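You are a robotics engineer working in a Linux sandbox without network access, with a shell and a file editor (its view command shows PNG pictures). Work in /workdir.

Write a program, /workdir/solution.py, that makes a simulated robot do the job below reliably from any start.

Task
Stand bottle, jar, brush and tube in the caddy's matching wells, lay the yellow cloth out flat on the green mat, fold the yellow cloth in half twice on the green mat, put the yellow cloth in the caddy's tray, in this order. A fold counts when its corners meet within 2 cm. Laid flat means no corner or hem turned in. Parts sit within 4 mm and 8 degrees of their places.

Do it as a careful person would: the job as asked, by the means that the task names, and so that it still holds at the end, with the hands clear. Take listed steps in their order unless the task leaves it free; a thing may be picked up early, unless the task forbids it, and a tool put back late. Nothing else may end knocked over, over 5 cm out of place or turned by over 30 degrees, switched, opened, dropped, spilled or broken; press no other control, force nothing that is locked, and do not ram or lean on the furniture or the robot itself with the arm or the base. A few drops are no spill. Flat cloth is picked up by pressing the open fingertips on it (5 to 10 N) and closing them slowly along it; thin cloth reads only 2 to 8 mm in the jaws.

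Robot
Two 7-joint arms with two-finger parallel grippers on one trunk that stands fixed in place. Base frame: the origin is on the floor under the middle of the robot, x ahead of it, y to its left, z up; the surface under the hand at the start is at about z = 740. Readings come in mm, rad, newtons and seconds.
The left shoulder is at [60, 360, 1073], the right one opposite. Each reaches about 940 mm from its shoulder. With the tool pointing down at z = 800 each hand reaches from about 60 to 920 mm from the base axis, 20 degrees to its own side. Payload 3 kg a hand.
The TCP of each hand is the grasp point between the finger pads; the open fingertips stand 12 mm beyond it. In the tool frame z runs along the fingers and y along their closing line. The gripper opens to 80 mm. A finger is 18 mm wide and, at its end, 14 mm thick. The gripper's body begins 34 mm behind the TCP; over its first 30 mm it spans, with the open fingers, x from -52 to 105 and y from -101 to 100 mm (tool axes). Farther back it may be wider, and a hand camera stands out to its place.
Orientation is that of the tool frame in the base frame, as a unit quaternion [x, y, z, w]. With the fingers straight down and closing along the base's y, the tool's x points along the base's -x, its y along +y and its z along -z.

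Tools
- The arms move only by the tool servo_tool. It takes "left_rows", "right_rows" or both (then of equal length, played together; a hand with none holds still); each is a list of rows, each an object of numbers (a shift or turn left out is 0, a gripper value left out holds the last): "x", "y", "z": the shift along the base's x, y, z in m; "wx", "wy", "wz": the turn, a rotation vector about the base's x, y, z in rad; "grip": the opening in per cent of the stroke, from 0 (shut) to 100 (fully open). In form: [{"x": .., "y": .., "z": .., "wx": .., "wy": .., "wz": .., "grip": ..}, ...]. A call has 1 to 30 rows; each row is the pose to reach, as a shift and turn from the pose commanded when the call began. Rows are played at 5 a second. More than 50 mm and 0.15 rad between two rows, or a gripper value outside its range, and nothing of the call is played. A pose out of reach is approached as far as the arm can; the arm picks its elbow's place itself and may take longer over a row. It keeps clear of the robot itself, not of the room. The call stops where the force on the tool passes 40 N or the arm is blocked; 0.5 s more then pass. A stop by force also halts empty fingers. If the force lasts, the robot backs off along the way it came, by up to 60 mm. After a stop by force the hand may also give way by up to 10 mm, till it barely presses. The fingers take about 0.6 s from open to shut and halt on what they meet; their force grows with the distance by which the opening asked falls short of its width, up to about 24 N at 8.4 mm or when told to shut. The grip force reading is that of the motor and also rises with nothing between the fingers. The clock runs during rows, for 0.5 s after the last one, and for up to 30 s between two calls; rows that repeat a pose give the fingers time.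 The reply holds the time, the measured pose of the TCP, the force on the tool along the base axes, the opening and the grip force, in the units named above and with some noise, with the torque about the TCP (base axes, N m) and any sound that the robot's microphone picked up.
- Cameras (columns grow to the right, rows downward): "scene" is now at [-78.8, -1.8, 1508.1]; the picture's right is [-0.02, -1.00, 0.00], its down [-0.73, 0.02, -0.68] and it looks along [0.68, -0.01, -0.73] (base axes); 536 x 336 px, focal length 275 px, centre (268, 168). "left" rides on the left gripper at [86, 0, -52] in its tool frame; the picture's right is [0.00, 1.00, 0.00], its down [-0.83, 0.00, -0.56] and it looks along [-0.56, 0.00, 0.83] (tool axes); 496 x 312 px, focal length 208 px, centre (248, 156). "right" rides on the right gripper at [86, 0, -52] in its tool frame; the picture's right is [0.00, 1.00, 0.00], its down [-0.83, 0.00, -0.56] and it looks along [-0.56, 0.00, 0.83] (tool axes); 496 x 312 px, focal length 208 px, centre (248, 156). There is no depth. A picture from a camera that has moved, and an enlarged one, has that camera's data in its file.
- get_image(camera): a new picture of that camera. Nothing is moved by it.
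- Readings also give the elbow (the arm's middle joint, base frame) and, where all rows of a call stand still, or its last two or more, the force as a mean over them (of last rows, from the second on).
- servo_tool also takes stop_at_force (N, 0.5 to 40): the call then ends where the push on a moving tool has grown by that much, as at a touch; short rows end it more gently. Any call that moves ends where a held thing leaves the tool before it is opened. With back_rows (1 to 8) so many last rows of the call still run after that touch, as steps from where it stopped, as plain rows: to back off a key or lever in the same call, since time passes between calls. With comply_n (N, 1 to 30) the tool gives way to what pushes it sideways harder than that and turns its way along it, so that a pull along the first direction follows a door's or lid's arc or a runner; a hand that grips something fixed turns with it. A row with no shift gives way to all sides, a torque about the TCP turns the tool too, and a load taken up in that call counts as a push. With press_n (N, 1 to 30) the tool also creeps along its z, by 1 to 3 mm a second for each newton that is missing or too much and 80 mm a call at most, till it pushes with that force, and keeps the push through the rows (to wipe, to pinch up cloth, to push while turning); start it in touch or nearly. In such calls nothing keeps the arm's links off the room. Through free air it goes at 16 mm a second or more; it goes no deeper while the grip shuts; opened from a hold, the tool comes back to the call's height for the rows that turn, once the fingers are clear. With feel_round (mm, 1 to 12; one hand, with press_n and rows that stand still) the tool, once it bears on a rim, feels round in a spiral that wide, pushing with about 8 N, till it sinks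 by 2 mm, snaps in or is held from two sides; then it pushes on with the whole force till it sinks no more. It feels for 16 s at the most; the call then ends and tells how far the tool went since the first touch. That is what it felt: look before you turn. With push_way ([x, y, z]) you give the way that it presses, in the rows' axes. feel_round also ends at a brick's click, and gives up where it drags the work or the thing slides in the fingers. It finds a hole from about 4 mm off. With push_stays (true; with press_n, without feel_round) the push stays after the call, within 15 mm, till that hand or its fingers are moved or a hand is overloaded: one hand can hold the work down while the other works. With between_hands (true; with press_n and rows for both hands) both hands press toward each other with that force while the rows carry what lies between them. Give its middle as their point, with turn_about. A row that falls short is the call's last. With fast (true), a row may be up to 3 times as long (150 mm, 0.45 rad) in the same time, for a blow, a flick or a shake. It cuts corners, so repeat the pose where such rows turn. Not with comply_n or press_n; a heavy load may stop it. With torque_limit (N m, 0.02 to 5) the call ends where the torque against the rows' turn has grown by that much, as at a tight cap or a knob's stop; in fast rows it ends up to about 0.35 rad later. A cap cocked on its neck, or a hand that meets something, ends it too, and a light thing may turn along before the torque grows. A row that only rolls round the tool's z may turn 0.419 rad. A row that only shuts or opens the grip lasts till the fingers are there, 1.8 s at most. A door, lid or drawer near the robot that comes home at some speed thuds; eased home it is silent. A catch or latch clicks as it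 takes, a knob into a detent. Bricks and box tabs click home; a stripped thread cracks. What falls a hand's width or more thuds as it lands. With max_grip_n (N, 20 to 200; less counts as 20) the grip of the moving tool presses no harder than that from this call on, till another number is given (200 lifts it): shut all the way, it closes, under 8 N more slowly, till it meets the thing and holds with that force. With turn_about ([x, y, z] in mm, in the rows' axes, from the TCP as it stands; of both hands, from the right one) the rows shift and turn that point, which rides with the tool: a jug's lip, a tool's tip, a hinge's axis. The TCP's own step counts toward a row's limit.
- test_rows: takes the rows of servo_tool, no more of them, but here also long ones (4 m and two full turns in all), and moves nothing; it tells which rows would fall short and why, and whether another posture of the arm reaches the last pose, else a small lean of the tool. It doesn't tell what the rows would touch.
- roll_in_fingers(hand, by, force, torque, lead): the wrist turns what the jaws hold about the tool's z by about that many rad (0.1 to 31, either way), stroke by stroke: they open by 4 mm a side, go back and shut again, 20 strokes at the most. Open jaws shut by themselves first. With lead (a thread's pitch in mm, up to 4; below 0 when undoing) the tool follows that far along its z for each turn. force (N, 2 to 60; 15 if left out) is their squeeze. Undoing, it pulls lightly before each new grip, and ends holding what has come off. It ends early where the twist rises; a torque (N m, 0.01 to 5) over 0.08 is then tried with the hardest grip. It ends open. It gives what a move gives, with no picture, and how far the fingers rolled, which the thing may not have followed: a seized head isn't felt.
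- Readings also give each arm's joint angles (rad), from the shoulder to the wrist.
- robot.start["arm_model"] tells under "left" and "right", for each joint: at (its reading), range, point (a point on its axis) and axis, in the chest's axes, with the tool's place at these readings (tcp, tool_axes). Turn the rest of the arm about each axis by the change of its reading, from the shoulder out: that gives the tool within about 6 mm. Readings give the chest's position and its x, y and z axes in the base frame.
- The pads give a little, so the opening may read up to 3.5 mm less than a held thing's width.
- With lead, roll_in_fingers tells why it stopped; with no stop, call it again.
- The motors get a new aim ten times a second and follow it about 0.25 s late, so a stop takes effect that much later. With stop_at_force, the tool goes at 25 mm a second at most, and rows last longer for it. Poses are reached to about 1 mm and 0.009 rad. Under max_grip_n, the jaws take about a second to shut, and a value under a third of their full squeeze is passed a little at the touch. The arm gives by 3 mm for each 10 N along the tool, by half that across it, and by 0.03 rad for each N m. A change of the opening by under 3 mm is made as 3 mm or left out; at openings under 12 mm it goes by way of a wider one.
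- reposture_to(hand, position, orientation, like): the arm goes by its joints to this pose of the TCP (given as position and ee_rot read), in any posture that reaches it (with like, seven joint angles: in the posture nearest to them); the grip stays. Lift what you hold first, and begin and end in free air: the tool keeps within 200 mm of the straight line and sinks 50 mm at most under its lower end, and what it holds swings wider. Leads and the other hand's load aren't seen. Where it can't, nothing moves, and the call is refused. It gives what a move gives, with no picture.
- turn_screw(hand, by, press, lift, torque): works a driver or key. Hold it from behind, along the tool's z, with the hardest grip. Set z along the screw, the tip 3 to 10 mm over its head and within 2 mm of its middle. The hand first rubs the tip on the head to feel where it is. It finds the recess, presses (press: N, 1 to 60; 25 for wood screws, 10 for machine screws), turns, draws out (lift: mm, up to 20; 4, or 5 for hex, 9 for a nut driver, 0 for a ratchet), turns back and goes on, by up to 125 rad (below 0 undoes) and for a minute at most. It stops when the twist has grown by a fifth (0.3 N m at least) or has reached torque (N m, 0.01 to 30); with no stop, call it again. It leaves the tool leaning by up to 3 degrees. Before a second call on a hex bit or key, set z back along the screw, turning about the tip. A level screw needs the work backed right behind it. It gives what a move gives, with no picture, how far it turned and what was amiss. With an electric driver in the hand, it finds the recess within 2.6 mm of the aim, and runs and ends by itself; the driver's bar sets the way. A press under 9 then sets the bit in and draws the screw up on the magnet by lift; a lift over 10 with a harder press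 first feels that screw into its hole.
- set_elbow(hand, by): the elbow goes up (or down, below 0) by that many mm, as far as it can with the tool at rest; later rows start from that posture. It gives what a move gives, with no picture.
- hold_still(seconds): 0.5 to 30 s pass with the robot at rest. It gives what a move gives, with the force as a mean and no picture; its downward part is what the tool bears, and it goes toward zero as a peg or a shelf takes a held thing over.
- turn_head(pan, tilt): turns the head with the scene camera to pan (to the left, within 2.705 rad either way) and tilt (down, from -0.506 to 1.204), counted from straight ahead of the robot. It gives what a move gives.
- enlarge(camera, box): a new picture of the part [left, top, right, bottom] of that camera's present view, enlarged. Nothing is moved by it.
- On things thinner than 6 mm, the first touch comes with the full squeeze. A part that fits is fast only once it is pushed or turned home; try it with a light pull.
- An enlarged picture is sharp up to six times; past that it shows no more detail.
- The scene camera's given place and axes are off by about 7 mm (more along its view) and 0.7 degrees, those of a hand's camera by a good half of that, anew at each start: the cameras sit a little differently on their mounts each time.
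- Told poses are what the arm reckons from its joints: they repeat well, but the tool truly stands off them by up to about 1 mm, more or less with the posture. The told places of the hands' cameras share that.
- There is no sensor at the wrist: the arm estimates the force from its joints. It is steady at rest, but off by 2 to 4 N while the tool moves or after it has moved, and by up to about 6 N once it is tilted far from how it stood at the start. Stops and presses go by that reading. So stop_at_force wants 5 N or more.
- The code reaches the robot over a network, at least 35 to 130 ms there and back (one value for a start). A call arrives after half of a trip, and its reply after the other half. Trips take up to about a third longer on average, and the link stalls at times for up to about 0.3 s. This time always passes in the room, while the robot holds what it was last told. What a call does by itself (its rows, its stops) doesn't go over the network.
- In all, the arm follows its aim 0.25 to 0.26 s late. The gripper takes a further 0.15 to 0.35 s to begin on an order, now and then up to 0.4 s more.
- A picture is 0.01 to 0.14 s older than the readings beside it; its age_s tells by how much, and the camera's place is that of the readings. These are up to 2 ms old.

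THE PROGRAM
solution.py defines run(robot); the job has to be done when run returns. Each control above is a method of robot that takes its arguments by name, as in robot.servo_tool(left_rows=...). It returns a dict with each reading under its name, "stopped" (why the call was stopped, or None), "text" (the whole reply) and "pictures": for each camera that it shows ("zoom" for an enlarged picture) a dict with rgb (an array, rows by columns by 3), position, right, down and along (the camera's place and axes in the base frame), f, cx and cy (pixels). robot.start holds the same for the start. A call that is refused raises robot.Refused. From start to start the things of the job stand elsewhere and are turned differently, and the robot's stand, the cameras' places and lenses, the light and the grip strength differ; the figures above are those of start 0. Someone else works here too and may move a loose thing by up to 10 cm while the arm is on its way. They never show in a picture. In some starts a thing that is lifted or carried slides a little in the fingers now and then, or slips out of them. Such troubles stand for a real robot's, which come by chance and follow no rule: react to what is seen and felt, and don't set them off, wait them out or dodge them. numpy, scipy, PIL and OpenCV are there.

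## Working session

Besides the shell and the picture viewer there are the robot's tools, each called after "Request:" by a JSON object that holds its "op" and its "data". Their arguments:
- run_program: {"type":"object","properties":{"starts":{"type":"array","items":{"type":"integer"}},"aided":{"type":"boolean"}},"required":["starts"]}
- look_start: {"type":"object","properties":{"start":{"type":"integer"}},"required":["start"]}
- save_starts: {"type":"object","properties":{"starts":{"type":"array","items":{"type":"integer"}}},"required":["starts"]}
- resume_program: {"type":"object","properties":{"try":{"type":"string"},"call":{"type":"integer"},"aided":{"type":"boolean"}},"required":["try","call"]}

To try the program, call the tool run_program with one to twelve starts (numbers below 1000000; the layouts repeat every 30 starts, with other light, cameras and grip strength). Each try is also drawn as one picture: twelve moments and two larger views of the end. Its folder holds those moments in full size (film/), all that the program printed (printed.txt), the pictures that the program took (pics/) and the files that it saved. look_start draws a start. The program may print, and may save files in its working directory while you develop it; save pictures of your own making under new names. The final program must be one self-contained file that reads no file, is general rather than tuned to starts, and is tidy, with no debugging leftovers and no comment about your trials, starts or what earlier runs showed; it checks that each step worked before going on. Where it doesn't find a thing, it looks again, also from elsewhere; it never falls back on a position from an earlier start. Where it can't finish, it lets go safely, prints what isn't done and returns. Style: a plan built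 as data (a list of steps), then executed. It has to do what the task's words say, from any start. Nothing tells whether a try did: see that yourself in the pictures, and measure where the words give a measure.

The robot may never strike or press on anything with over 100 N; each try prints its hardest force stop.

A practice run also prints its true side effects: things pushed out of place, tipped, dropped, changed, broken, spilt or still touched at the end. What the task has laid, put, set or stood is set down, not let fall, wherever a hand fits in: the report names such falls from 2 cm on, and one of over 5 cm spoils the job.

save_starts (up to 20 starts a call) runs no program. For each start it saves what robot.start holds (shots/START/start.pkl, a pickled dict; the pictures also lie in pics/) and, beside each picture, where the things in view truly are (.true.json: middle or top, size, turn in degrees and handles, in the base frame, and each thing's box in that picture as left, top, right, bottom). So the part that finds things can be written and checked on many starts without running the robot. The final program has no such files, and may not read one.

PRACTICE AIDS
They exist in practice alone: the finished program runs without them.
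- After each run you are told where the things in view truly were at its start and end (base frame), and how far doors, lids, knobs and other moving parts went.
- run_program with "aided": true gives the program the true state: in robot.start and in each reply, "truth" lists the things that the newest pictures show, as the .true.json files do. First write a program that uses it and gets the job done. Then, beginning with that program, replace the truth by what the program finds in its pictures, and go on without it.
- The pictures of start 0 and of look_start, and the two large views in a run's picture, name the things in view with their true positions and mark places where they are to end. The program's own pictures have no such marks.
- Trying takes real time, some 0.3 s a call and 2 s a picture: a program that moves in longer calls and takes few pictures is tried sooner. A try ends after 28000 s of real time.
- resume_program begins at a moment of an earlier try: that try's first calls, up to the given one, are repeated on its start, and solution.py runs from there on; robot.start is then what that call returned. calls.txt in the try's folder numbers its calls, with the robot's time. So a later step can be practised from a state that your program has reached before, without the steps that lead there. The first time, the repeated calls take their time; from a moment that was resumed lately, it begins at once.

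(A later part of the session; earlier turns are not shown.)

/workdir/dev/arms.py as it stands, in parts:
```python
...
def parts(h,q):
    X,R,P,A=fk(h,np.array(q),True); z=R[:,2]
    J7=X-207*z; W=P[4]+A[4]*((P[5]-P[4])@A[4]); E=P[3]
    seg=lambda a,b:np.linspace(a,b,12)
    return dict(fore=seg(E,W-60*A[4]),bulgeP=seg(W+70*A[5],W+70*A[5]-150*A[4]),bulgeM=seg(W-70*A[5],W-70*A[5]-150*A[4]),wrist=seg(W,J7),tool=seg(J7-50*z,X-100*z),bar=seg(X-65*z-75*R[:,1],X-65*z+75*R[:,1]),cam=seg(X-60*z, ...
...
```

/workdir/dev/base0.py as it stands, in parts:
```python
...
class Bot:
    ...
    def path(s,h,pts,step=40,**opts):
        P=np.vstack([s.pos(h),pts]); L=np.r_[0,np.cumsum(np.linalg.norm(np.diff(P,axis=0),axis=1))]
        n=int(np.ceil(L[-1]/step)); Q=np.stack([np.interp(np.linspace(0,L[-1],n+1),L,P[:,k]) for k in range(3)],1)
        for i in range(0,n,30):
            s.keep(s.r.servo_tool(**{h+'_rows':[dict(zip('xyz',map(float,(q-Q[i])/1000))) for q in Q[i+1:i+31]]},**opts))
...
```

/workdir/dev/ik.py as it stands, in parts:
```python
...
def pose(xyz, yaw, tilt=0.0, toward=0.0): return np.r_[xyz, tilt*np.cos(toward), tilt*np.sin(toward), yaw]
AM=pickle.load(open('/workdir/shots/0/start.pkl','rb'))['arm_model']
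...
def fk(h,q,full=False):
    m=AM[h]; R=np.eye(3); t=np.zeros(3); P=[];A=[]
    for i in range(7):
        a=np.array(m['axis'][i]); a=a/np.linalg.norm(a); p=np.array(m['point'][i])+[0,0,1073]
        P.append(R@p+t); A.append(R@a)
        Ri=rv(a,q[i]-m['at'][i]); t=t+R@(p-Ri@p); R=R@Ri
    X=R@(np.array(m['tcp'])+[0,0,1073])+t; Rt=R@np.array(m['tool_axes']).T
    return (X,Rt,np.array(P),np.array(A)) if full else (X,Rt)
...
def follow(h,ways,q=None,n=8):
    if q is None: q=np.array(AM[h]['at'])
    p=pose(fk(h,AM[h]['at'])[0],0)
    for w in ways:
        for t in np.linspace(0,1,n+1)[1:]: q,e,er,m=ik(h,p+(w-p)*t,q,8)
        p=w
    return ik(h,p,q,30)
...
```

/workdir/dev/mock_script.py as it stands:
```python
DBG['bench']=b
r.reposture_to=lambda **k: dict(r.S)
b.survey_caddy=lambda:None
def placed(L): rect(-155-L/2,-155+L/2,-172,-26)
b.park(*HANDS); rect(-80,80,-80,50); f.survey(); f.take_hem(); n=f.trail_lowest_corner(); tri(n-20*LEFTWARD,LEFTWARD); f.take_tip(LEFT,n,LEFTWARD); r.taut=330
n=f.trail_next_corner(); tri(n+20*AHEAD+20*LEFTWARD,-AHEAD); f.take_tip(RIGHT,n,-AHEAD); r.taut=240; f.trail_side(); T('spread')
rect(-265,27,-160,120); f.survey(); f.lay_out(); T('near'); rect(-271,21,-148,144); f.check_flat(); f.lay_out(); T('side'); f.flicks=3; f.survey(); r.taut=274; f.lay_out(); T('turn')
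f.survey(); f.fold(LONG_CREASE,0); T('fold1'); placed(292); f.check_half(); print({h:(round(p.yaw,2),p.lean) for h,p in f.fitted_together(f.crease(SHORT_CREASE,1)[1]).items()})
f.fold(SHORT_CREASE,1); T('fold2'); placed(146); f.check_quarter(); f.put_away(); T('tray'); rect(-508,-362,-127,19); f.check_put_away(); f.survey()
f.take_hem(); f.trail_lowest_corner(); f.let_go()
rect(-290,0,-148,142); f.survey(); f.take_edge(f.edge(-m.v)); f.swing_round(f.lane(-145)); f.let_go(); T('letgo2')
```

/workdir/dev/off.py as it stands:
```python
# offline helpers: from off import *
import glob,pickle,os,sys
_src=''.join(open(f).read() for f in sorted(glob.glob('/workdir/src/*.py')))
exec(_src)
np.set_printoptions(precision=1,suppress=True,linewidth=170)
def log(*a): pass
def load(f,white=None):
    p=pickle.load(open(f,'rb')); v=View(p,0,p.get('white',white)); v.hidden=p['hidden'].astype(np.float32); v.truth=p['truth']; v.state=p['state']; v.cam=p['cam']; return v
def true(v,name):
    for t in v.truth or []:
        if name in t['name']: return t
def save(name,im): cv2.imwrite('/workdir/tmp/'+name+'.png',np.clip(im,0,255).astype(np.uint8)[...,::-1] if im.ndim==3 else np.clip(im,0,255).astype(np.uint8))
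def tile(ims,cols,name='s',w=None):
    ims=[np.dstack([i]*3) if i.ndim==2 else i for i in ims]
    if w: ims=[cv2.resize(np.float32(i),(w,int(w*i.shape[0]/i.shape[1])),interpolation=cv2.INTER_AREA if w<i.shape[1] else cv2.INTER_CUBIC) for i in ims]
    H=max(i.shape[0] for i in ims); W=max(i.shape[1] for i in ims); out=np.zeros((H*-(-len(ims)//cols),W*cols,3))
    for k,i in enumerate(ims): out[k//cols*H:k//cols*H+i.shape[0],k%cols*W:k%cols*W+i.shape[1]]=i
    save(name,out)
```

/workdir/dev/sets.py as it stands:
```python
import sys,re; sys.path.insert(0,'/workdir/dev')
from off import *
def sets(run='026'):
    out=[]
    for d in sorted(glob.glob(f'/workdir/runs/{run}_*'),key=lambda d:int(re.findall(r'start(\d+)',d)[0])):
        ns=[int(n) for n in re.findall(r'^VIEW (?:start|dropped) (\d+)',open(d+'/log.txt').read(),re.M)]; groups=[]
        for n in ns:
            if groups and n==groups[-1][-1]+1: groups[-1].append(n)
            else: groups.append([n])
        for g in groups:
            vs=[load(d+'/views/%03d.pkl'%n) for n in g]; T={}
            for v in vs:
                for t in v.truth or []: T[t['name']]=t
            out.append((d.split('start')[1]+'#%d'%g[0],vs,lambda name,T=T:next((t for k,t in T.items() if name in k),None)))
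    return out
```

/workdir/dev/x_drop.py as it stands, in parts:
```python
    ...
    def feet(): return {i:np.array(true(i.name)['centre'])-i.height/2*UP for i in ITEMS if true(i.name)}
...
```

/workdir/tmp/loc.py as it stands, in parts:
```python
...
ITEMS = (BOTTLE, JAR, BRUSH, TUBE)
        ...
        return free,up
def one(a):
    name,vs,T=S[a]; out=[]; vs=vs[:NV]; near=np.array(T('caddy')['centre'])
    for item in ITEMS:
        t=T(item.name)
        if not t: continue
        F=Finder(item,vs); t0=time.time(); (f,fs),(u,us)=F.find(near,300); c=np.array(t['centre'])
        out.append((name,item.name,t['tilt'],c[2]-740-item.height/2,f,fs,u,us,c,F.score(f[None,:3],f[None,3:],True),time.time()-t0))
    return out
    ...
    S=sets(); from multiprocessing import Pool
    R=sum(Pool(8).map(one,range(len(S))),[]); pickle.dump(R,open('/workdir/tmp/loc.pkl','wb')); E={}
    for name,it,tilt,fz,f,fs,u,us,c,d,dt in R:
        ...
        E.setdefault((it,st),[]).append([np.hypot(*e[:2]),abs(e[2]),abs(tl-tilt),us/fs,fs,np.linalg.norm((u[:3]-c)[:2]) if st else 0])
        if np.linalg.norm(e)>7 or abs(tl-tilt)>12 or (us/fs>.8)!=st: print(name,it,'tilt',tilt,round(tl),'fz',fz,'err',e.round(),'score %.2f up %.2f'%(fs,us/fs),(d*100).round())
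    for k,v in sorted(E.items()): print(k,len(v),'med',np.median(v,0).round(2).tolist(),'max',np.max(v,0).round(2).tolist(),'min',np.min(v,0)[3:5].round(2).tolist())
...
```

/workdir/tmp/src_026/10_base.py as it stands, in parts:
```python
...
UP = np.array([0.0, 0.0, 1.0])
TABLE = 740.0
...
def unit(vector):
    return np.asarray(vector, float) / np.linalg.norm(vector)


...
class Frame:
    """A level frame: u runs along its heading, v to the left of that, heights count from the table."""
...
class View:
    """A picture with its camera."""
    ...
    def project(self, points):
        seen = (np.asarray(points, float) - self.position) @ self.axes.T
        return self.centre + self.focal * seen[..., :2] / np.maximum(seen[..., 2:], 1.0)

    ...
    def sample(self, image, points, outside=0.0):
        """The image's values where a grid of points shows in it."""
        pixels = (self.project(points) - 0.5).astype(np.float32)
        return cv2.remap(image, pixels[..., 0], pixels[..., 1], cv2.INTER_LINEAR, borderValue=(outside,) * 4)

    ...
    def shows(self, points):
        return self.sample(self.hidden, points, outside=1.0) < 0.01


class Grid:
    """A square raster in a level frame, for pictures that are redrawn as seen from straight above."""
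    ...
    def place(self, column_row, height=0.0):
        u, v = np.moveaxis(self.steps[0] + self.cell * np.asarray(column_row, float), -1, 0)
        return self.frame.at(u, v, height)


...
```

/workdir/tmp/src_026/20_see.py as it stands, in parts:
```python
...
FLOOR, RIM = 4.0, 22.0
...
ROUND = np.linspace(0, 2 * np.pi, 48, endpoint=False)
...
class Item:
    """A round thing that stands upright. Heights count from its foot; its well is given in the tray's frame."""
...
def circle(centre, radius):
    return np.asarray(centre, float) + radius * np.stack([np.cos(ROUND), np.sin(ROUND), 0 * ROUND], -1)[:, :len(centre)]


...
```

```bash
cd /workdir; sed -i "s/T('caddy')/T('cleaning caddy')/; s/Pool(8)/Pool(2)/" tmp/loc.py; sed -i "s/if name in k),None/if name in k and 'centre' in t),None/" dev/sets.py; time OMP_NUM_THREADS=1 python tmp/loc.py
```

```text
0#24 brush tilt 0 1 fz 4.5 err [ 2. -1.  7.] score 0.65 up 0.95 [84. 57. 80.]
0#24 tube tilt 90 75 fz -19.5 err [ -8. -27.  -1.] score 0.21 up 0.39 [37. 78. 42.]
1#6 brush tilt 0 4 fz 4.5 err [-3.  1.  7.] score 0.70 up 0.86 [83. 62. 83.]
1#15 brush tilt 0 3 fz 4.5 err [-3.  1.  7.] score 0.71 up 0.87 [84. 63. 83.]
1#24 tube tilt 90 76 fz -20.5 err [ 0. -4.  8.] score 0.37 up 0.33 [64. 49. 62.]
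3#6 brush tilt 0 2 fz 4.5 err [ 0. -2.  7.] score 0.74 up 0.86 [84. 65. 86.]
6#24 tube tilt 86 47 fz -4.5 err [  2. -19.  -4.] score 0.38 up 0.40 [54. 61. 64.]
11#15 jar tilt 0 63 fz 3.5 err [ 214. -312.    2.] score 0.04 up 0.85 [ 1.  0. 72.]
11#15 tube tilt 106 108 fz -14.5 err [-19. -14.   4.] score 0.36 up 0.44 [49. 79. 58.]
11#24 tube tilt 107 31 fz -14.5 err [-11.  -6.  22.] score 0.30 up 0.72 [62. 63. 45.]
14#15 tube tilt 108 40 fz -14.5 err [-10.  -3.  23.] score 0.32 up 0.44 [59. 64. 50.]
('bottle', np.False_) 13 med [1.36, 1.73, 2.43, 0.13, 0.59, 0.0] max [3.79, 3.91, 4.27, 0.46, 0.79, 0.0] min [0.08, 0.44]
('bottle', np.True_) 23 med [0.88, 0.77, 0.69, 0.99, 0.48, 0.83] max [2.07, 4.32, 2.16, 1.01, 0.58, 2.4] min [0.93, 0.39]
('brush', False) 14 med [1.88, 1.72, 1.68, 0.21, 0.87, 0.0] max [3.67, 4.65, 5.6, 0.45, 0.94, 0.0] min [0.13, 0.72]
('brush', np.True_) 22 med [1.96, 1.39, 1.87, 0.97, 0.8, 3.18] max [3.6, 7.45, 4.01, 1.0, 0.9, 4.71] min [0.86, 0.58]
('jar', False) 13 med [1.58, 1.93, 2.4, 0.38, 0.39, 0.0] max [2.49, 4.73, 6.9, 0.61, 0.69, 0.0] min [0.25, 0.17]
('jar', np.True_) 23 med [2.8, 2.45, 8.23, 0.92, 0.42, 2.47] max [378.39, 6.56, 62.58, 0.98, 0.51, 362.73] min [0.8, 0.04]
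('tube', False) 21 med [1.9, 2.96, 3.25, 0.33, 0.44, 0.0] max [28.13, 23.37, 75.8, 0.72, 0.68, 0.0] min [0.18, 0.21]
('tube', np.True_) 15 med [1.53, 1.99, 1.55, 0.97, 0.45, 1.42] max [3.97, 4.28, 2.38, 1.0, 0.55, 3.32] min [0.92, 0.29]
time 1.0926282554864883
real	1m30.288s
user	2m37.833s
sys	0m3.969s
```

```bash
cd /workdir; cat > tmp/locv.py <<'E'
import sys; sys.path.insert(0,'/workdir/tmp')
from loc import *
S={n:(vs,T) for n,vs,T in sets()}; R=pickle.load(open('/workdir/tmp/loc.pkl','rb')); ims=[]
for a in sys.argv[1:]:
    n,it=a.split(':'); r=next(r for r in R if r[0]==n and r[1]==it); item=next(i for i in ITEMS if i.name==it); f=r[4]
    for v in S[n][0][:3]:
        c=v.project(r[8]); k=3; im=np.ascontiguousarray(np.clip(cv2.warpAffine(v.rgb,np.array([[k,0,130-k*(c[0]-.5)],[0,k,130-k*(c[1]-.5)]]),(260,260),flags=cv2.INTER_CUBIC)*1.25,0,255).astype(np.uint8))
        s=unit(np.cross(f[3:],v.position-f[:3])); g=np.cross(s,f[3:])
        for (lo,hi,rad,_),col in zip(item.parts,((255,0,255),(0,255,0))):
            for h in (lo,hi):
                p=(v.project(f[:3]+(h-item.height/2)*f[3:]+rad*(np.outer(np.cos(ROUND),s)+np.outer(np.sin(ROUND),g)))-c)*k+130
                for q in p[::2]: cv2.circle(im,tuple(map(int,q)),1,col,-1)
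        cv2.putText(im,a,(4,14),0,.45,(255,255,0),1); ims.append(im)
tile(ims,6)
E
python tmp/locv.py 0#24:tube 6#24:tube 11#15:jar 11#15:tube 14#15:tube 1#6:brush 1#24:tube 3#6:jar
```

```text
(no output)
```

View /workdir/tmp/s.png

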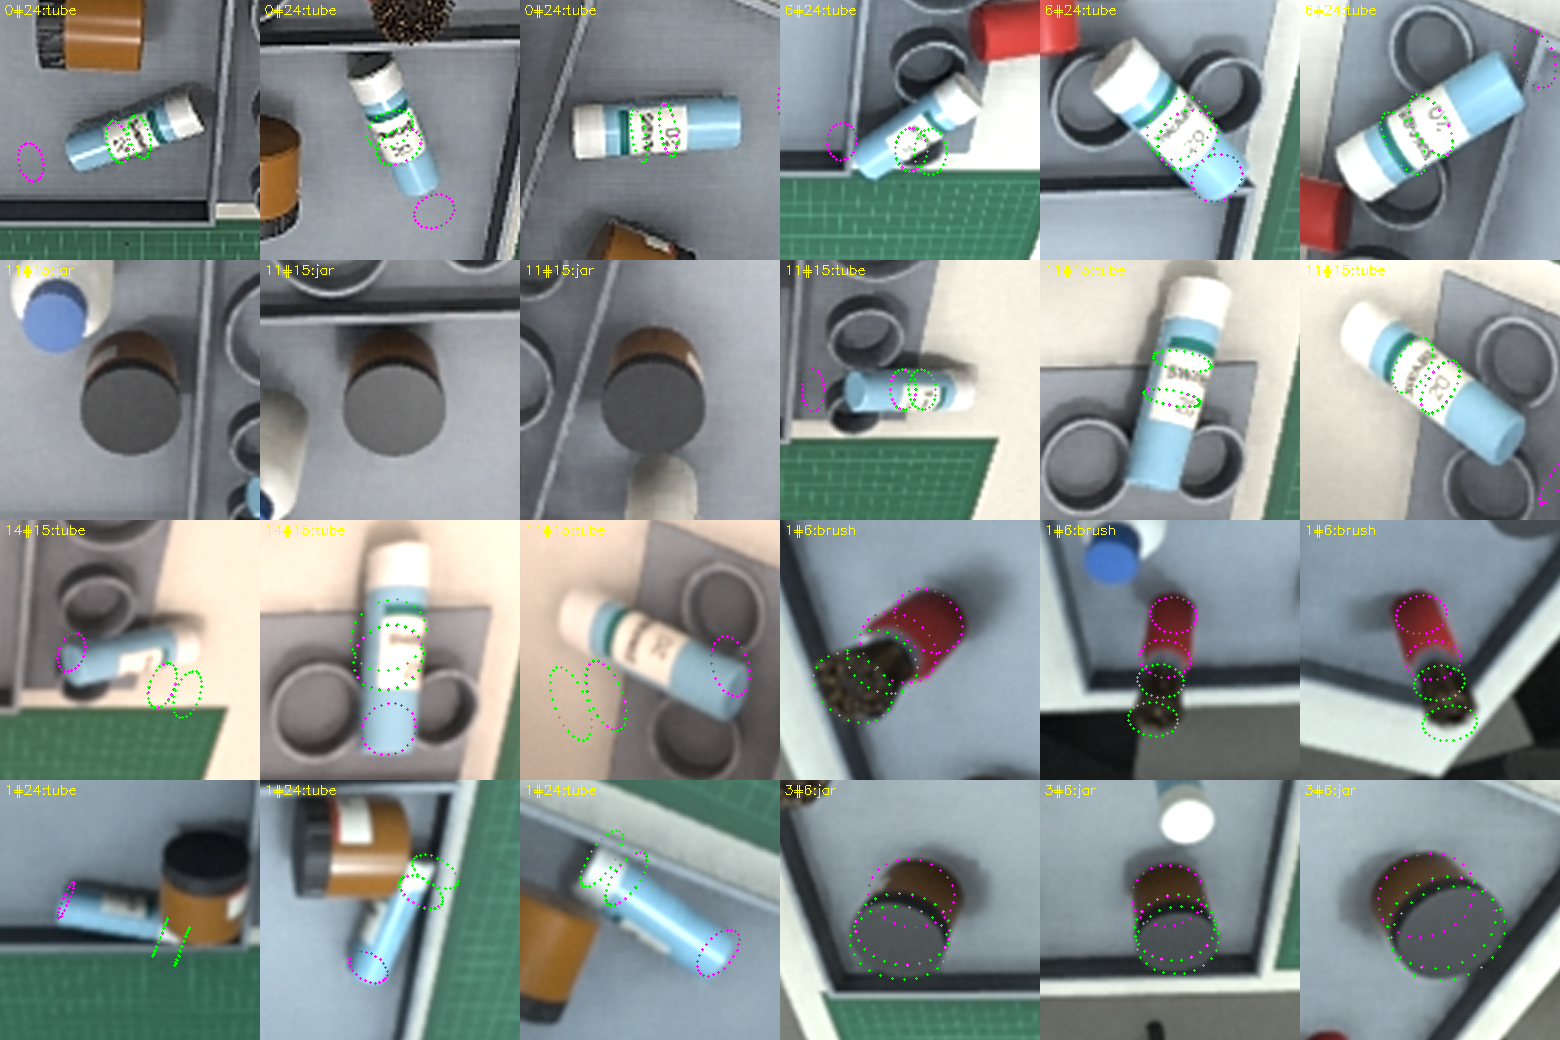

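```bash
cd /workdir; cat > tmp/prof.py <<'E'
import sys; sys.path.insert(0,'/workdir/tmp')
from loc import *
S={n:(vs,T) for n,vs,T in sets()}; R=pickle.load(open('/workdir/tmp/loc.pkl','rb')); ims=[]
for it in ITEMS:
    c=[]
    for r in R:
        if r[1]==it.name and r[2]>70 and np.linalg.norm(r[4][:3]-r[8])<3.5:
            for v in S[r[0]][0][:3]:
                e=v.position-r[8]; c.append((abs(unit(e)@r[4][3:])+np.linalg.norm(e)/1000,r,v))
    for _,r,v in sorted(c,key=lambda x:x[0])[:3]:
        f=r[4]; s=unit(np.cross(f[3:],v.position-f[:3])); hh,ss=np.meshgrid(np.arange(-10,100,.2),np.arange(-28,28,.2))
        im=np.ascontiguousarray(np.clip(v.sample(v.rgb,f[:3]+(hh[...,None]-it.height/2)*f[3:]+ss[...,None]*s)*1.2,0,255).astype(np.uint8))
        for h in range(0,100,10): cv2.line(im,((h+10)*5,0),((h+10)*5,12),(255,0,255)); im[::6,(h+10)*5]=(255,0,255); cv2.putText(im,str(h),((h+10)*5+2,22),0,.4,(255,0,255))
        for q in (-20,-10,0,10,20): im[(q+28)*5,::6]=(255,0,255)
        ims.append(im)
tile(ims,3)
for n,(vs,T) in S.items():
    if n.endswith('#6'):
        t=T('jar'); c=np.array(t['centre']); o=[]
        for v in vs[:3]:
            e=unit((v.position-c)*[1,1,0]); o.append(v.sample(v.tones,(c+21.5*e-np.outer([8,12,16],UP))[None])[0].mean(0))
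        print(n,np.round(np.array(o)*100).astype(int).tolist())
E
python tmp/prof.py
```

```text
0#6 [[-166, 32, -35], [-173, 32, -36], [-165, 31, -33]]
1#6 [[-155, 15, -8], [-144, 14, -12], [-135, 13, -8]]
3#6 [[-158, 20, -17], [-154, 19, -18], [-150, 22, -20]]
6#6 [[-163, 31, -32], [-177, 32, -34], [-158, 31, -32]]
7#6 [[-176, 27, -25], [-163, 30, -30], [-162, 28, -29]]
8#6 [[-169, 31, -37], [-168, 33, -37], [-161, 28, -29]]
11#6 [[-174, 33, -33], [-186, 28, -33], [-151, 23, -21]]
13#6 [[-183, 31, -34], [-182, 29, -29], [-171, 25, -23]]
14#6 [[-165, 30, -28], [-147, 22, -20], [-138, 18, -13]]
17#6 [[-181, 29, -33], [-155, 19, -16], [-138, 13, -7]]
20#6 [[-169, 28, -27], [-158, 33, -39], [-147, 29, -31]]
24#6 [[-164, 36, -34], [-168, 31, -45], [-165, 32, -31]]
```

View /workdir/tmp/s.png

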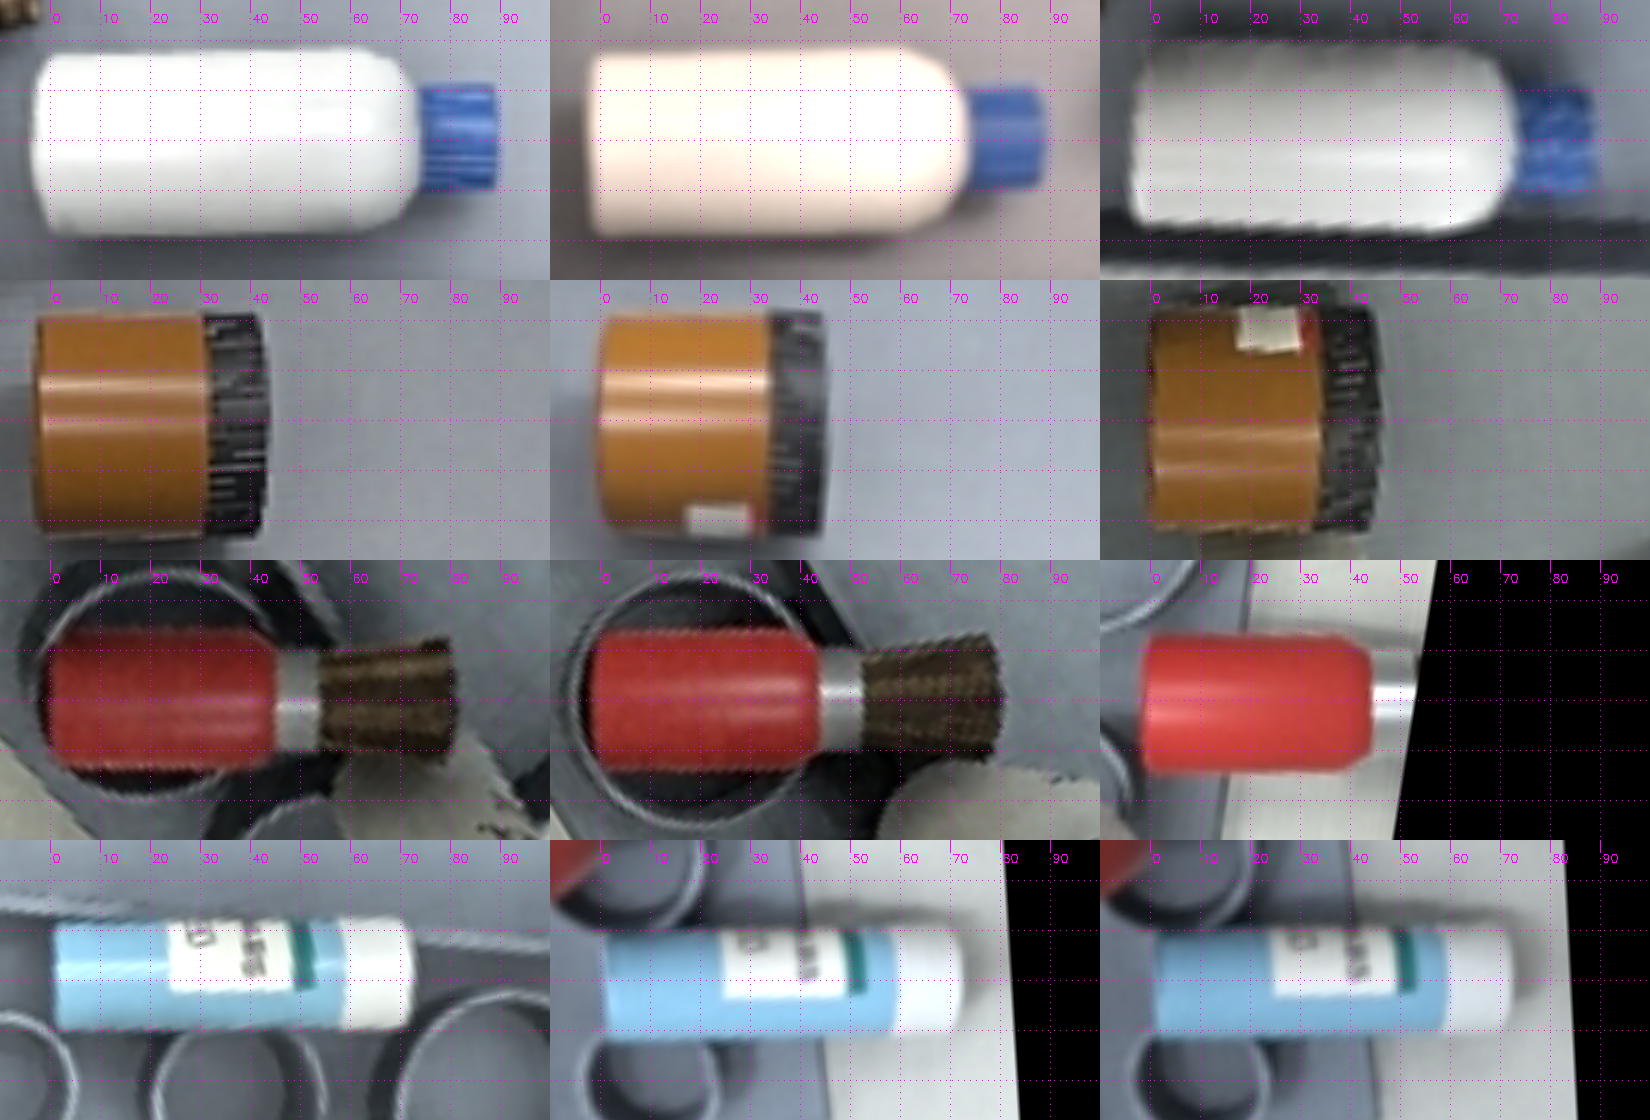

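```bash
cd /workdir; python - <<'E'
s=open('tmp/loc.py').read()
a=s.index('BLUE = '); b=s.index('def one(a)')
s=s[:a]+'''
def likeness(self,tone):
    first,last,spread=np.array(tone,np.float32)
    offset,way=(self.tones-first)/spread,(last-first)/spread
    along=np.clip(offset@way/(way@way),0,1)
    return np.exp(-.5*((offset-along[...,None]*way)**2).sum(2))
View.likeness=likeness
BLUE = (-1.4, -0.3, 0.36), (-0.6, -0.44, 0.52), (0.45, 0.09, 0.09)
MILKY = (-0.9, -0.015, 0.0), (0.15, -0.01, 0.03), (0.25, 0.03, 0.03)
RED = (-1.5, 0.85, 0.04), (-0.7, 1.0, -0.05), (0.4, 0.22, 0.1)
BRISTLE = (-2.0, 0.16, -0.17), (-1.0, 0.17, -0.18), (0.3, 0.06, 0.07)
AMBER = (-1.6, 0.22, -0.18), (-0.85, 0.39, -0.7), (0.35, 0.06, 0.09)
CHARCOAL = (-1.9, 0.0, 0.05), (-1.0, -0.03, 0.07), (0.25, 0.045, 0.045)
PALE_BLUE = (-1.0, -0.28, 0.17), (0.05, -0.22, 0.15), (0.3, 0.06, 0.04)
WHITE = (-0.5, -0.03, 0.04), (0.25, -0.01, 0.03), (0.2, 0.03, 0.03)
Item.height=property(lambda s:max(p[1] for p in s.parts))
BOTTLE = Item("bottle", ((73, 88, 10.3, BLUE),(0, 64, 18.0, MILKY)), 59, (30, 39), (-83.0, 145.0), 21.6)
JAR = Item("jar", ((0, 33, 21.5, AMBER), (33, 43, 22.0, CHARCOAL)), 40, (38, 47), (-19.2, 145.0), 25.7)
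BRUSH = Item("brush", ((0, 43, 13.8, RED), (52, 78, 12.0, BRISTLE)), 47, (14, 31), (41.6, 145.0), 17.7)
TUBE = Item("tube", ((0, 23, 10.7, PALE_BLUE), (23, 57, 10.7, PALE_BLUE), (57, 69, 11.0, WHITE)), 57, (16, 25), (90.6, 145.0), 14.3)
ITEMS = (BOTTLE, JAR, BRUSH, TUBE)
P=dict(edge=1.5,sat=1.5,key=.7,other=0.5,base=.2)
def units(v): return v/(np.linalg.norm(v,axis=-1,keepdims=True)+1e-9)
def ring(angles): return np.c_[np.cos(angles),np.sin(angles),0*angles]
class Finder:
    def __init__(self,item,views):
        self.item,self.views=item,views
        self.fits=[[np.minimum(P['sat']*v.likeness(part[3]),1)*(1-v.hidden) for part in item.parts] for v in views]
        self.faces=[]; edges=[]
        for low,high,radius,_ in item.parts:
            f=[(radius*n+h*UP,n) for n in ring(np.linspace(-1,1,5)) for h in np.linspace(low+2,high-2,5)]
            edges+=[(radius*n+h*UP,n,0*UP) for n in ring(np.array([-1,1])*np.pi/2) for h in np.arange(low+2,high,6)]
            for end,way in ((0,-UP),(item.height,UP)):
                if end in (low,high):
                    f+=[(r*radius*n+end*UP,way*2*radius/(high-low)) for n in ring(ROUND[::6]) for r in (.45,.85)]
                    edges+=[(radius*n+end*UP,n,way) for n in ring(ROUND[::3])]
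            self.faces.append(np.array(f).transpose(1,0,2))
        self.edges=np.array(edges).transpose(1,0,2)
    def score(self,middles,axes,detail=False):
        item=self.item; feet=middles-item.height/2*axes; total=np.zeros((len(item.parts)+1,2,len(feet)))
        for view,fits in zip(self.views,self.fits):
            eye=units(view.position-middles); side=units(np.cross(axes,eye)); basis=np.stack([np.cross(side,axes),side,axes],1)
            facing=(basis@eye[...,None])[...,0]
            for k,((points,normals),fit) in enumerate(zip(self.faces,fits)):
                w=np.maximum(facing@normals.T,0); pts=feet[:,None]+points@basis
                total[k]+=[(w*view.sample(fit,pts)).sum(1),(w*(1-.7*view.sample(view.hidden,pts,1.0))).sum(1)]
            points,radial,ends=self.edges; pts=feet[:,None]+points@basis
            span=max(.8,1.1*np.linalg.norm(view.position-middles[0])/view.focal)
            out=span*(units(radial+ends)@basis)*1.2
            w=((facing@radial.T)*(facing@ends.T)<=0)*1.0; shown=view.shows(pts)
            c=np.sqrt(np.linalg.norm((view.sample(view.tones,pts+out)-view.sample(view.tones,pts-out))*[1,2,2],axis=-1))
            total[-1]+=[(w*shown*np.minimum(c,1)).sum(1),(w*(.3+.7*shown)).sum(1)]
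        s=total[:,0]/(total[:,1]+1e-6)
        if detail: return s[:,0]
        lowest=middles[:,2]-TABLE-np.abs(axes[:,2])*item.height/2-np.hypot(axes[:,0],axes[:,1])*item.radius
        return (s[0]+P['base'])**P['key']*np.prod((s[1:-1]+P['base'])**P['other'],0)*s[-1]**P['edge']*np.exp(-(np.maximum(-lowest-6,0)+np.maximum(lowest-RIM-4,0))/20)
    def seeds(self,near,half):
        grid=Grid(Frame(near,0.),half,4.); hs=np.arange(8,112,6)
        m=np.array([np.mean([cv2.GaussianBlur(v.sample(f[0],grid.points(h)),(0,0),self.item.parts[0][2]/8) for v,f in zip(self.views,self.fits)],0) for h in hs])
        pk=np.argwhere(m==ndimage.maximum_filter(m,9)); pk=pk[np.argsort(-m[tuple(pk.T)])[:3]]
        return grid.place(pk[:,:0:-1],hs[pk[:,0]])
    def evolve(self,states,free):
        rng=np.random.default_rng(0)
        for spread in 7*.75**np.arange(10):
            states=states[np.argsort(-self.score(states[:,:3],states[:,3:]))[:24]]
            states=np.vstack([states,np.repeat(states,20,0)+spread*np.array(free)*rng.normal(size=(20*len(states),6))])
            states[:,3:]=units(states[:,3:])
        s=self.score(states[:,:3],states[:,3:]); return states[np.argmax(s)],s.max()
    def find(self,near,half):
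        item=self.item; keys=self.seeds(near,half); low,high=item.parts[0][:2]
        rng=np.random.default_rng(0); axes=units(rng.normal(size=(6000,3))); 
        mids=keys[rng.choice(3,6000,p=[.6,.25,.15])]+axes*(item.height-low-high)/2+rng.normal(size=(6000,3))*item.radius/2.5
        free=self.evolve(np.c_[mids,axes],[.7,.7,.7,.035,.035,.035])
        g=np.vstack([Grid(Frame(k,0.),h,5.).points(FLOOR+item.height/2).reshape(-1,3) for k,h in ((near,160),(keys[0],30))])
        up=self.evolve(np.c_[g,np.tile(UP,(len(g),1))],[.5,.5,0,0,0,0])
        return max(free,up,key=lambda x:x[1]),up
'''+s[b:]
s=s.replace("(us/fs>.8)!=st","(us/fs>.75)!=st")
open('tmp/loc.py','w').write(s)
E
time OMP_NUM_THREADS=1 python tmp/loc.py | sed 's/np\.//; s/_)/)/'
```

```text
1#15 tube tilt 90 80 fz -20.5 err [-2. -0.  8.] score 0.45 up 0.22 [84. 60. 73. 64.]
1#24 tube tilt 90 78 fz -20.5 err [-0. -4.  8.] score 0.42 up 0.28 [86. 64. 56. 63.]
3#6 jar tilt 0 6 fz 3.5 err [1. 0. 7.] score 0.61 up 0.81 [68. 95. 73.]
11#24 jar tilt 0 15 fz 3.5 err [-3. -0.  4.] score 0.26 up 0.94 [21. 88. 61.]
14#24 jar tilt 0 26 fz 3.5 err [2. 6. 5.] score 0.27 up 0.98 [29. 93. 56.]
17#24 jar tilt 38 36 fz 11.5 err [-1. -1.  1.] score 0.44 up 0.78 [37. 77. 76.]
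('bottle', False) 13 med [1.34, 0.94, 1.67, 0.16, 0.58, 0.0] max [3.59, 3.15, 4.04, 0.49, 0.7, 0.0] min [0.11, 0.38]
('bottle', True) 23 med [0.9, 1.17, 0.54, 0.98, 0.4, 0.87] max [2.22, 3.62, 2.53, 1.0, 0.62, 1.9] min [0.93, 0.33]
('brush', False) 14 med [1.57, 1.0, 1.84, 0.25, 0.75, 0.0] max [3.31, 5.47, 4.05, 0.57, 0.82, 0.0] min [0.18, 0.61]
('brush', True) 22 med [2.11, 1.46, 2.22, 0.96, 0.77, 2.39] max [3.87, 3.68, 3.33, 1.0, 0.89, 3.87] min [0.92, 0.61]
('jar', False) 13 med [1.72, 2.0, 1.65, 0.42, 0.48, 0.0] max [2.6, 4.27, 6.64, 0.78, 0.78, 0.0] min [0.34, 0.3]
('jar', True) 23 med [2.61, 2.59, 5.01, 0.92, 0.63, 2.4] max [6.65, 7.18, 25.77, 0.99, 0.73, 4.32] min [0.8, 0.26]
('tube', False) 21 med [1.75, 2.33, 2.34, 0.24, 0.43, 0.0] max [3.76, 8.39, 12.22, 0.52, 0.7, 0.0] min [0.18, 0.3]
('tube', True) 15 med [1.5, 1.76, 1.06, 0.98, 0.41, 1.63] max [2.9, 4.38, 1.84, 1.0, 0.5, 3.2] min [0.83, 0.24]
time 1.3603619651661978
real	1m51.984s
user	3m15.093s
sys	0m7.941s
```

```bash
cd /workdir; cat dev/ik.py | head -50; cat dev/mock.py | head -70
```

```text
import pickle,numpy as np,sys
from scipy.spatial.transform import Rotation as Rot
from scipy.optimize import least_squares
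DOWN = Rot.from_quat([0, 1, 0, 0])
def rot_of(p): return Rot.from_rotvec([p[4], -p[3], 0]) * Rot.from_euler('z', p[5]) * DOWN
def pose(xyz, yaw, tilt=0.0, toward=0.0): return np.r_[xyz, tilt*np.cos(toward), tilt*np.sin(toward), yaw]
AM=pickle.load(open('/workdir/shots/0/start.pkl','rb'))['arm_model']
def rv(a,t):
    K=np.array([[0,-a[2],a[1]],[a[2],0,-a[0]],[-a[1],a[0],0]]); return np.eye(3)+np.sin(t)*K+(1-np.cos(t))*K@K
def fk(h,q,full=False):
    m=AM[h]; R=np.eye(3); t=np.zeros(3); P=[];A=[]
    for i in range(7):
        a=np.array(m['axis'][i]); a=a/np.linalg.norm(a); p=np.array(m['point'][i])+[0,0,1073]
        P.append(R@p+t); A.append(R@a)
        Ri=rv(a,q[i]-m['at'][i]); t=t+R@(p-Ri@p); R=R@Ri
    X=R@(np.array(m['tcp'])+[0,0,1073])+t; Rt=R@np.array(m['tool_axes']).T
    return (X,Rt,np.array(P),np.array(A)) if full else (X,Rt)
def ik(h,p,q0,it=40):
    lim=np.array(AM[h]['range']); q=np.array(q0,float); Rg=rot_of(p).as_matrix(); mid=lim.mean(1); half=(lim[:,1]-lim[:,0])/2
    for _ in range(it):
        X,R,P,A=fk(h,q,True); e=np.r_[(p[:3]-X)/300,Rot.from_matrix(Rg@R.T).as_rotvec()]
        J=np.vstack([np.cross(A,X-P).T/300,A.T]); Ji=J.T@np.linalg.inv(J@J.T+1e-3*np.eye(6))
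        g=-((q-mid)/half)**7*0.3
        dq=Ji@e+(np.eye(7)-np.linalg.pinv(J)@J)@g; dq*=min(1,0.2/np.abs(dq).max()); q=np.clip(q+dq,lim[:,0],lim[:,1])
    X,R=fk(h,q); return q,np.linalg.norm(X-p[:3]),np.linalg.norm(Rot.from_matrix(Rg@R.T).as_rotvec()),np.min(np.r_[q-lim[:,0],lim[:,1]-q])
def follow(h,ways,q=None,n=8):
    if q is None: q=np.array(AM[h]['at'])
    p=pose(fk(h,AM[h]['at'])[0],0)
    for w in ways:
        for t in np.linspace(0,1,n+1)[1:]: q,e,er,m=ik(h,p+(w-p)*t,q,8)
        p=w
    return ik(h,p,q,30)
U=np.array([.7071,-.7071,0]); V=np.array([.7071,.7071,0]); Z=np.array([0,0,1.])
def M(u,v,z): return np.array([827,-191,740.])+u*U+v*V+[0,0,z]
if __name__=='__main__':
  for h,azs in (('left',(-30,-60,-90,-120,-150)),('right',(20,50,80,110,140))):
    for z in (180,300):
      for tilt in (45,60,75,90):
        out=[]
        for az in azs:
            a=np.radians(az); q,e,er,m=follow(h,[pose(M(-220,-20,z),a,np.radians(tilt),a)])
            out.append(f'{az}: {e:3.0f} {er:.2f} m{m:.2f}')
        print(h,z,tilt,' | '.join(out))
# smoke test of the motion code with a kinematic stand-in: python dev/mock.py [dx dy]
import sys,os,pickle; os.makedirs('/workdir/tmp/mock',exist_ok=True); os.chdir('/workdir/tmp/mock')
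exec(open('/workdir/solution.py').read())
def keep(*a): pass
class Fake:
    class Refused(Exception): pass
    def __init__(s):
        s.start=pickle.load(open('/workdir/shots/0/start.pkl','rb')); s.S={k:v for k,v in s.start.items() if k not in('pictures','arm_model')}; s.S.update(stopped=None,text=''); s.poly=None; s.least=1e9; s.taut=240
    def servo_tool(s,left_rows=None,right_rows=None,**o):
        n=0; P={}
        for h,rows in ((LEFT,left_rows),(RIGHT,right_rows)):
            if not rows: continue
            assert 1<=len(rows)<=30 and n in(0,len(rows)); n=len(rows); k=3 if o.get('fast') else 1
            A=np.array([[0]*6]+[[r.get(c,0) for c in('x','y','z','wx','wy','wz')] for r in rows],float)
            assert np.linalg.norm(np.diff(A[:,:3],axis=0),axis=1).max()<=.05*k,'row too long'
            R=Rotation.from_rotvec(A[:,3:]); assert (R[1:]*R[:-1].inv()).magnitude().max()<=.15*k,'row turns too far'
            s.S[h+'_position']=list(np.array(s.S[h+'_position'])+1000*A[-1,:3]); s.S[h+'_ee_rot']=list((R[-1]*Rotation.from_quat(s.S[h+'_ee_rot'])).as_quat())
            if o.get('press_n'): s.S[h+'_position'][2]=754
            g=[r['grip'] for r in rows if 'grip' in r]
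            if g: assert 0<=min(g) and max(g)<=100; s.S[h+'_gripper_width']=max(g[-1]*.8,2.2); s.S[h+'_grip_force']=24*(g[-1]==0)
        if o.get('stop_at_force')==6 and right_rows and abs(right_rows[-1].get('z',0))<1e-6:
            d=np.subtract(s.S['right_position'],s.S['left_position']); s.S['right_position']=list(s.S['left_position']+unit(d)*s.taut); return dict(s.S,stopped='force')
        s.S['time']+=n*.2+.5; return dict(s.S)
    def hold_still(s,seconds): s.S['time']+=seconds; return dict(s.S)
    def pic(s,camera):
        if camera=='scene': p=dict(s.start['pictures']['scene'])
        else:
            R=Rotation.from_quat(s.S[camera+'_ee_rot']); p=dict(position=s.S[camera+'_position']+R.apply([86,0,-52]),right=R.apply([0,1,0]),down=R.apply([-.829,0,-.559]),along=R.apply([-.559,0,.829]),f=208,cx=248,cy=156,rgb=np.zeros((312,496,3)))
        v=View(p,0,np.ones(3)); px=np.stack(np.meshgrid(np.arange(v.rgb.shape[1]),np.arange(v.rgb.shape[0])),-1)+.5; X=v.on_level(px,742)[...,:2]
        im=np.full(v.rgb.shape,200,np.uint8); inside=v.rays(px)[...,2]<0
        for a,b in zip(s.poly,np.roll(s.poly,-1,0)): inside&=(b[0]-a[0])*(X[...,1]-a[1])-(b[1]-a[1])*(X[...,0]-a[0])>0
        im[inside]=(210,170,30); p['rgb']=im; return p
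    def get_image(s,camera): return dict(s.S,pictures={camera:s.pic(camera)})
    def enlarge(s,camera,box): return dict(s.S,pictures={'zoom':s.pic(camera)})
d=np.array([*map(float,sys.argv[1:3])] or [0,0])
r=Fake(); b=Bench(r); b.mat=m=Frame(np.array([827,-191.])+d,-np.pi/4); b.mat_half=np.array([310,185.]); b.caddy=Frame(m.at(-435,-54),m.angle); b.standing={i:b.caddy.at(*i.well,FLOOR) for i in ITEMS}
b.cameras.white={c:np.full(3,200.) for c in('scene',LEFT,RIGHT)}
f=Folding(b)
def rect(u0,u1,v0,v1): r.poly=m.at([u0,u1,u1,u0],[v0,v0,v1,v1])
def tri(tip,d): r.poly=np.array([tip,tip-150*d+140*across(d),tip-150*d-140*across(d)])
_f=Arms.follow
def follow(s,samples,*a,**k):
    P={h:samples[h] if h in samples else [s.pose(h)]*len(next(iter(samples.values()))) for h in HANDS}
    g=min(gap_between({LEFT:l,RIGHT:q}) for l,q in zip(P[LEFT],P[RIGHT])); room=min(b.room(p,s.width(h)) for h in samples for p in samples[h])
    far=[h for h in samples for p in samples[h] if not within_reach(h,p,3) or p[5] not in yaw_choices(h,p,p[5])]
    if g<10 or room<6 or far: print('  !',[x.name for x in __import__('traceback').extract_stack()[1:-1]],'gap',round(g),'room',round(room),far[:1])
    return _f(s,samples,*a,**k)
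Arms.follow=follow
def T(n): print(n,round(r.S['time']))
exec(open('/workdir/dev/mock_script.py').read())
```

```bash
cd /workdir; cat > tmp/ik2.py <<'E'
import sys; sys.path.insert(0,'/workdir/dev')
from ik import *
for spot in ((672,269),(602,339),(740,200),(620,330),(560,400)):
    b=np.arctan2(spot[1]-360,spot[0]-60); print(spot,round(b,2))
    for th in (1.0,1.25):
        o=[]
        for d in (0.6,0.9,1.2,1.5,1.8,2.1):
            y=b+d; q,e,er,m=follow('left',[pose([*spot,860],b,.3,b),pose([*spot,860],y,-th,y),pose([*spot,790],y,-th,y)],n=10)
            X,R,P,A=fk('left',q,True); o.append(f'{d}: e{e:.0f} m{m:.2f} z{P[4:,2].min()-740:.0f} q3 {q[2]:.1f}')
        print('  ',th,' | '.join(o))
print(AM['left']['range'])
E
python tmp/ik2.py
```

```text
(672, 269) -0.15
   1.0 0.6: e1 m0.24 z104 q3 0.5 | 0.9: e0 m0.58 z104 q3 0.1 | 1.2: e0 m0.74 z104 q3 0.2 | 1.5: e0 m0.85 z104 q3 0.2 | 1.8: e0 m0.93 z104 q3 0.4 | 2.1: e0 m0.93 z104 q3 0.6
   1.25 0.6: e37 m0.19 z88 q3 0.6 | 0.9: e0 m0.12 z82 q3 0.8 | 1.2: e0 m0.57 z81 q3 0.2 | 1.5: e0 m0.72 z81 q3 0.3 | 1.8: e0 m0.80 z81 q3 0.5 | 2.1: e0 m0.78 z81 q3 0.7
(602, 339) -0.04
   1.0 0.6: e0 m0.75 z104 q3 0.1 | 0.9: e0 m0.84 z104 q3 0.1 | 1.2: e0 m0.93 z104 q3 0.2 | 1.5: e0 m1.01 z104 q3 0.3 | 1.8: e0 m0.93 z104 q3 0.4 | 2.1: e0 m0.82 z104 q3 0.7
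   1.25 0.6: e0 m0.52 z81 q3 0.1 | 0.9: e0 m0.66 z81 q3 0.1 | 1.2: e0 m0.78 z81 q3 0.2 | 1.5: e0 m0.87 z81 q3 0.3 | 1.8: e0 m0.91 z81 q3 0.5 | 2.1: e0 m0.83 z81 q3 0.8
(740, 200) -0.23
   1.0 0.6: e60 m0.25 z116 q3 0.5 | 0.9: e38 m0.14 z108 q3 0.6 | 1.2: e0 m0.33 z104 q3 0.1 | 1.5: e0 m0.63 z104 q3 0.1 | 1.8: e0 m0.77 z104 q3 0.2 | 2.1: e0 m0.82 z104 q3 0.4
   1.25 0.6: e107 m0.22 z98 q3 0.6 | 0.9: e68 m0.17 z89 q3 0.8 | 1.2: e22 m0.03 z83 q3 0.8 | 1.5: e0 m0.48 z81 q3 0.2 | 1.8: e0 m0.65 z81 q3 0.3 | 2.1: e0 m0.70 z81 q3 0.6
(620, 330) -0.05
   1.0 0.6: e0 m0.69 z104 q3 0.1 | 0.9: e0 m0.79 z104 q3 0.1 | 1.2: e0 m0.89 z104 q3 0.2 | 1.5: e0 m0.97 z104 q3 0.3 | 1.8: e0 m0.99 z104 q3 0.4 | 2.1: e0 m0.87 z104 q3 0.7
   1.25 0.6: e0 m0.41 z81 q3 0.1 | 0.9: e0 m0.60 z81 q3 0.1 | 1.2: e0 m0.74 z81 q3 0.2 | 1.5: e0 m0.84 z81 q3 0.3 | 1.8: e0 m0.89 z81 q3 0.5 | 2.1: e0 m0.82 z81 q3 0.8
(560, 400) 0.08
   1.0 0.6: e0 m0.87 z104 q3 0.1 | 0.9: e0 m0.94 z104 q3 0.1 | 1.2: e0 m1.01 z104 q3 0.2 | 1.5: e0 m0.95 z104 q3 0.3 | 1.8: e0 m0.80 z104 q3 0.4 | 2.1: e0 m0.70 z104 q3 0.7
   1.25 0.6: e0 m0.68 z81 q3 0.1 | 0.9: e0 m0.77 z81 q3 0.1 | 1.2: e0 m0.87 z81 q3 0.2 | 1.5: e0 m0.95 z81 q3 0.3 | 1.8: e0 m0.87 z81 q3 0.5 | 2.1: e0 m0.73 z81 q3 0.8
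[[-2.86234, 2.86234], [-1.72788, 1.72788], [-2.86234, 2.86234], [0.10472, 3.03687], [-2.86234, 2.86234], [-0.57596, 3.12414], [-3.64774, 2.07694]]
```

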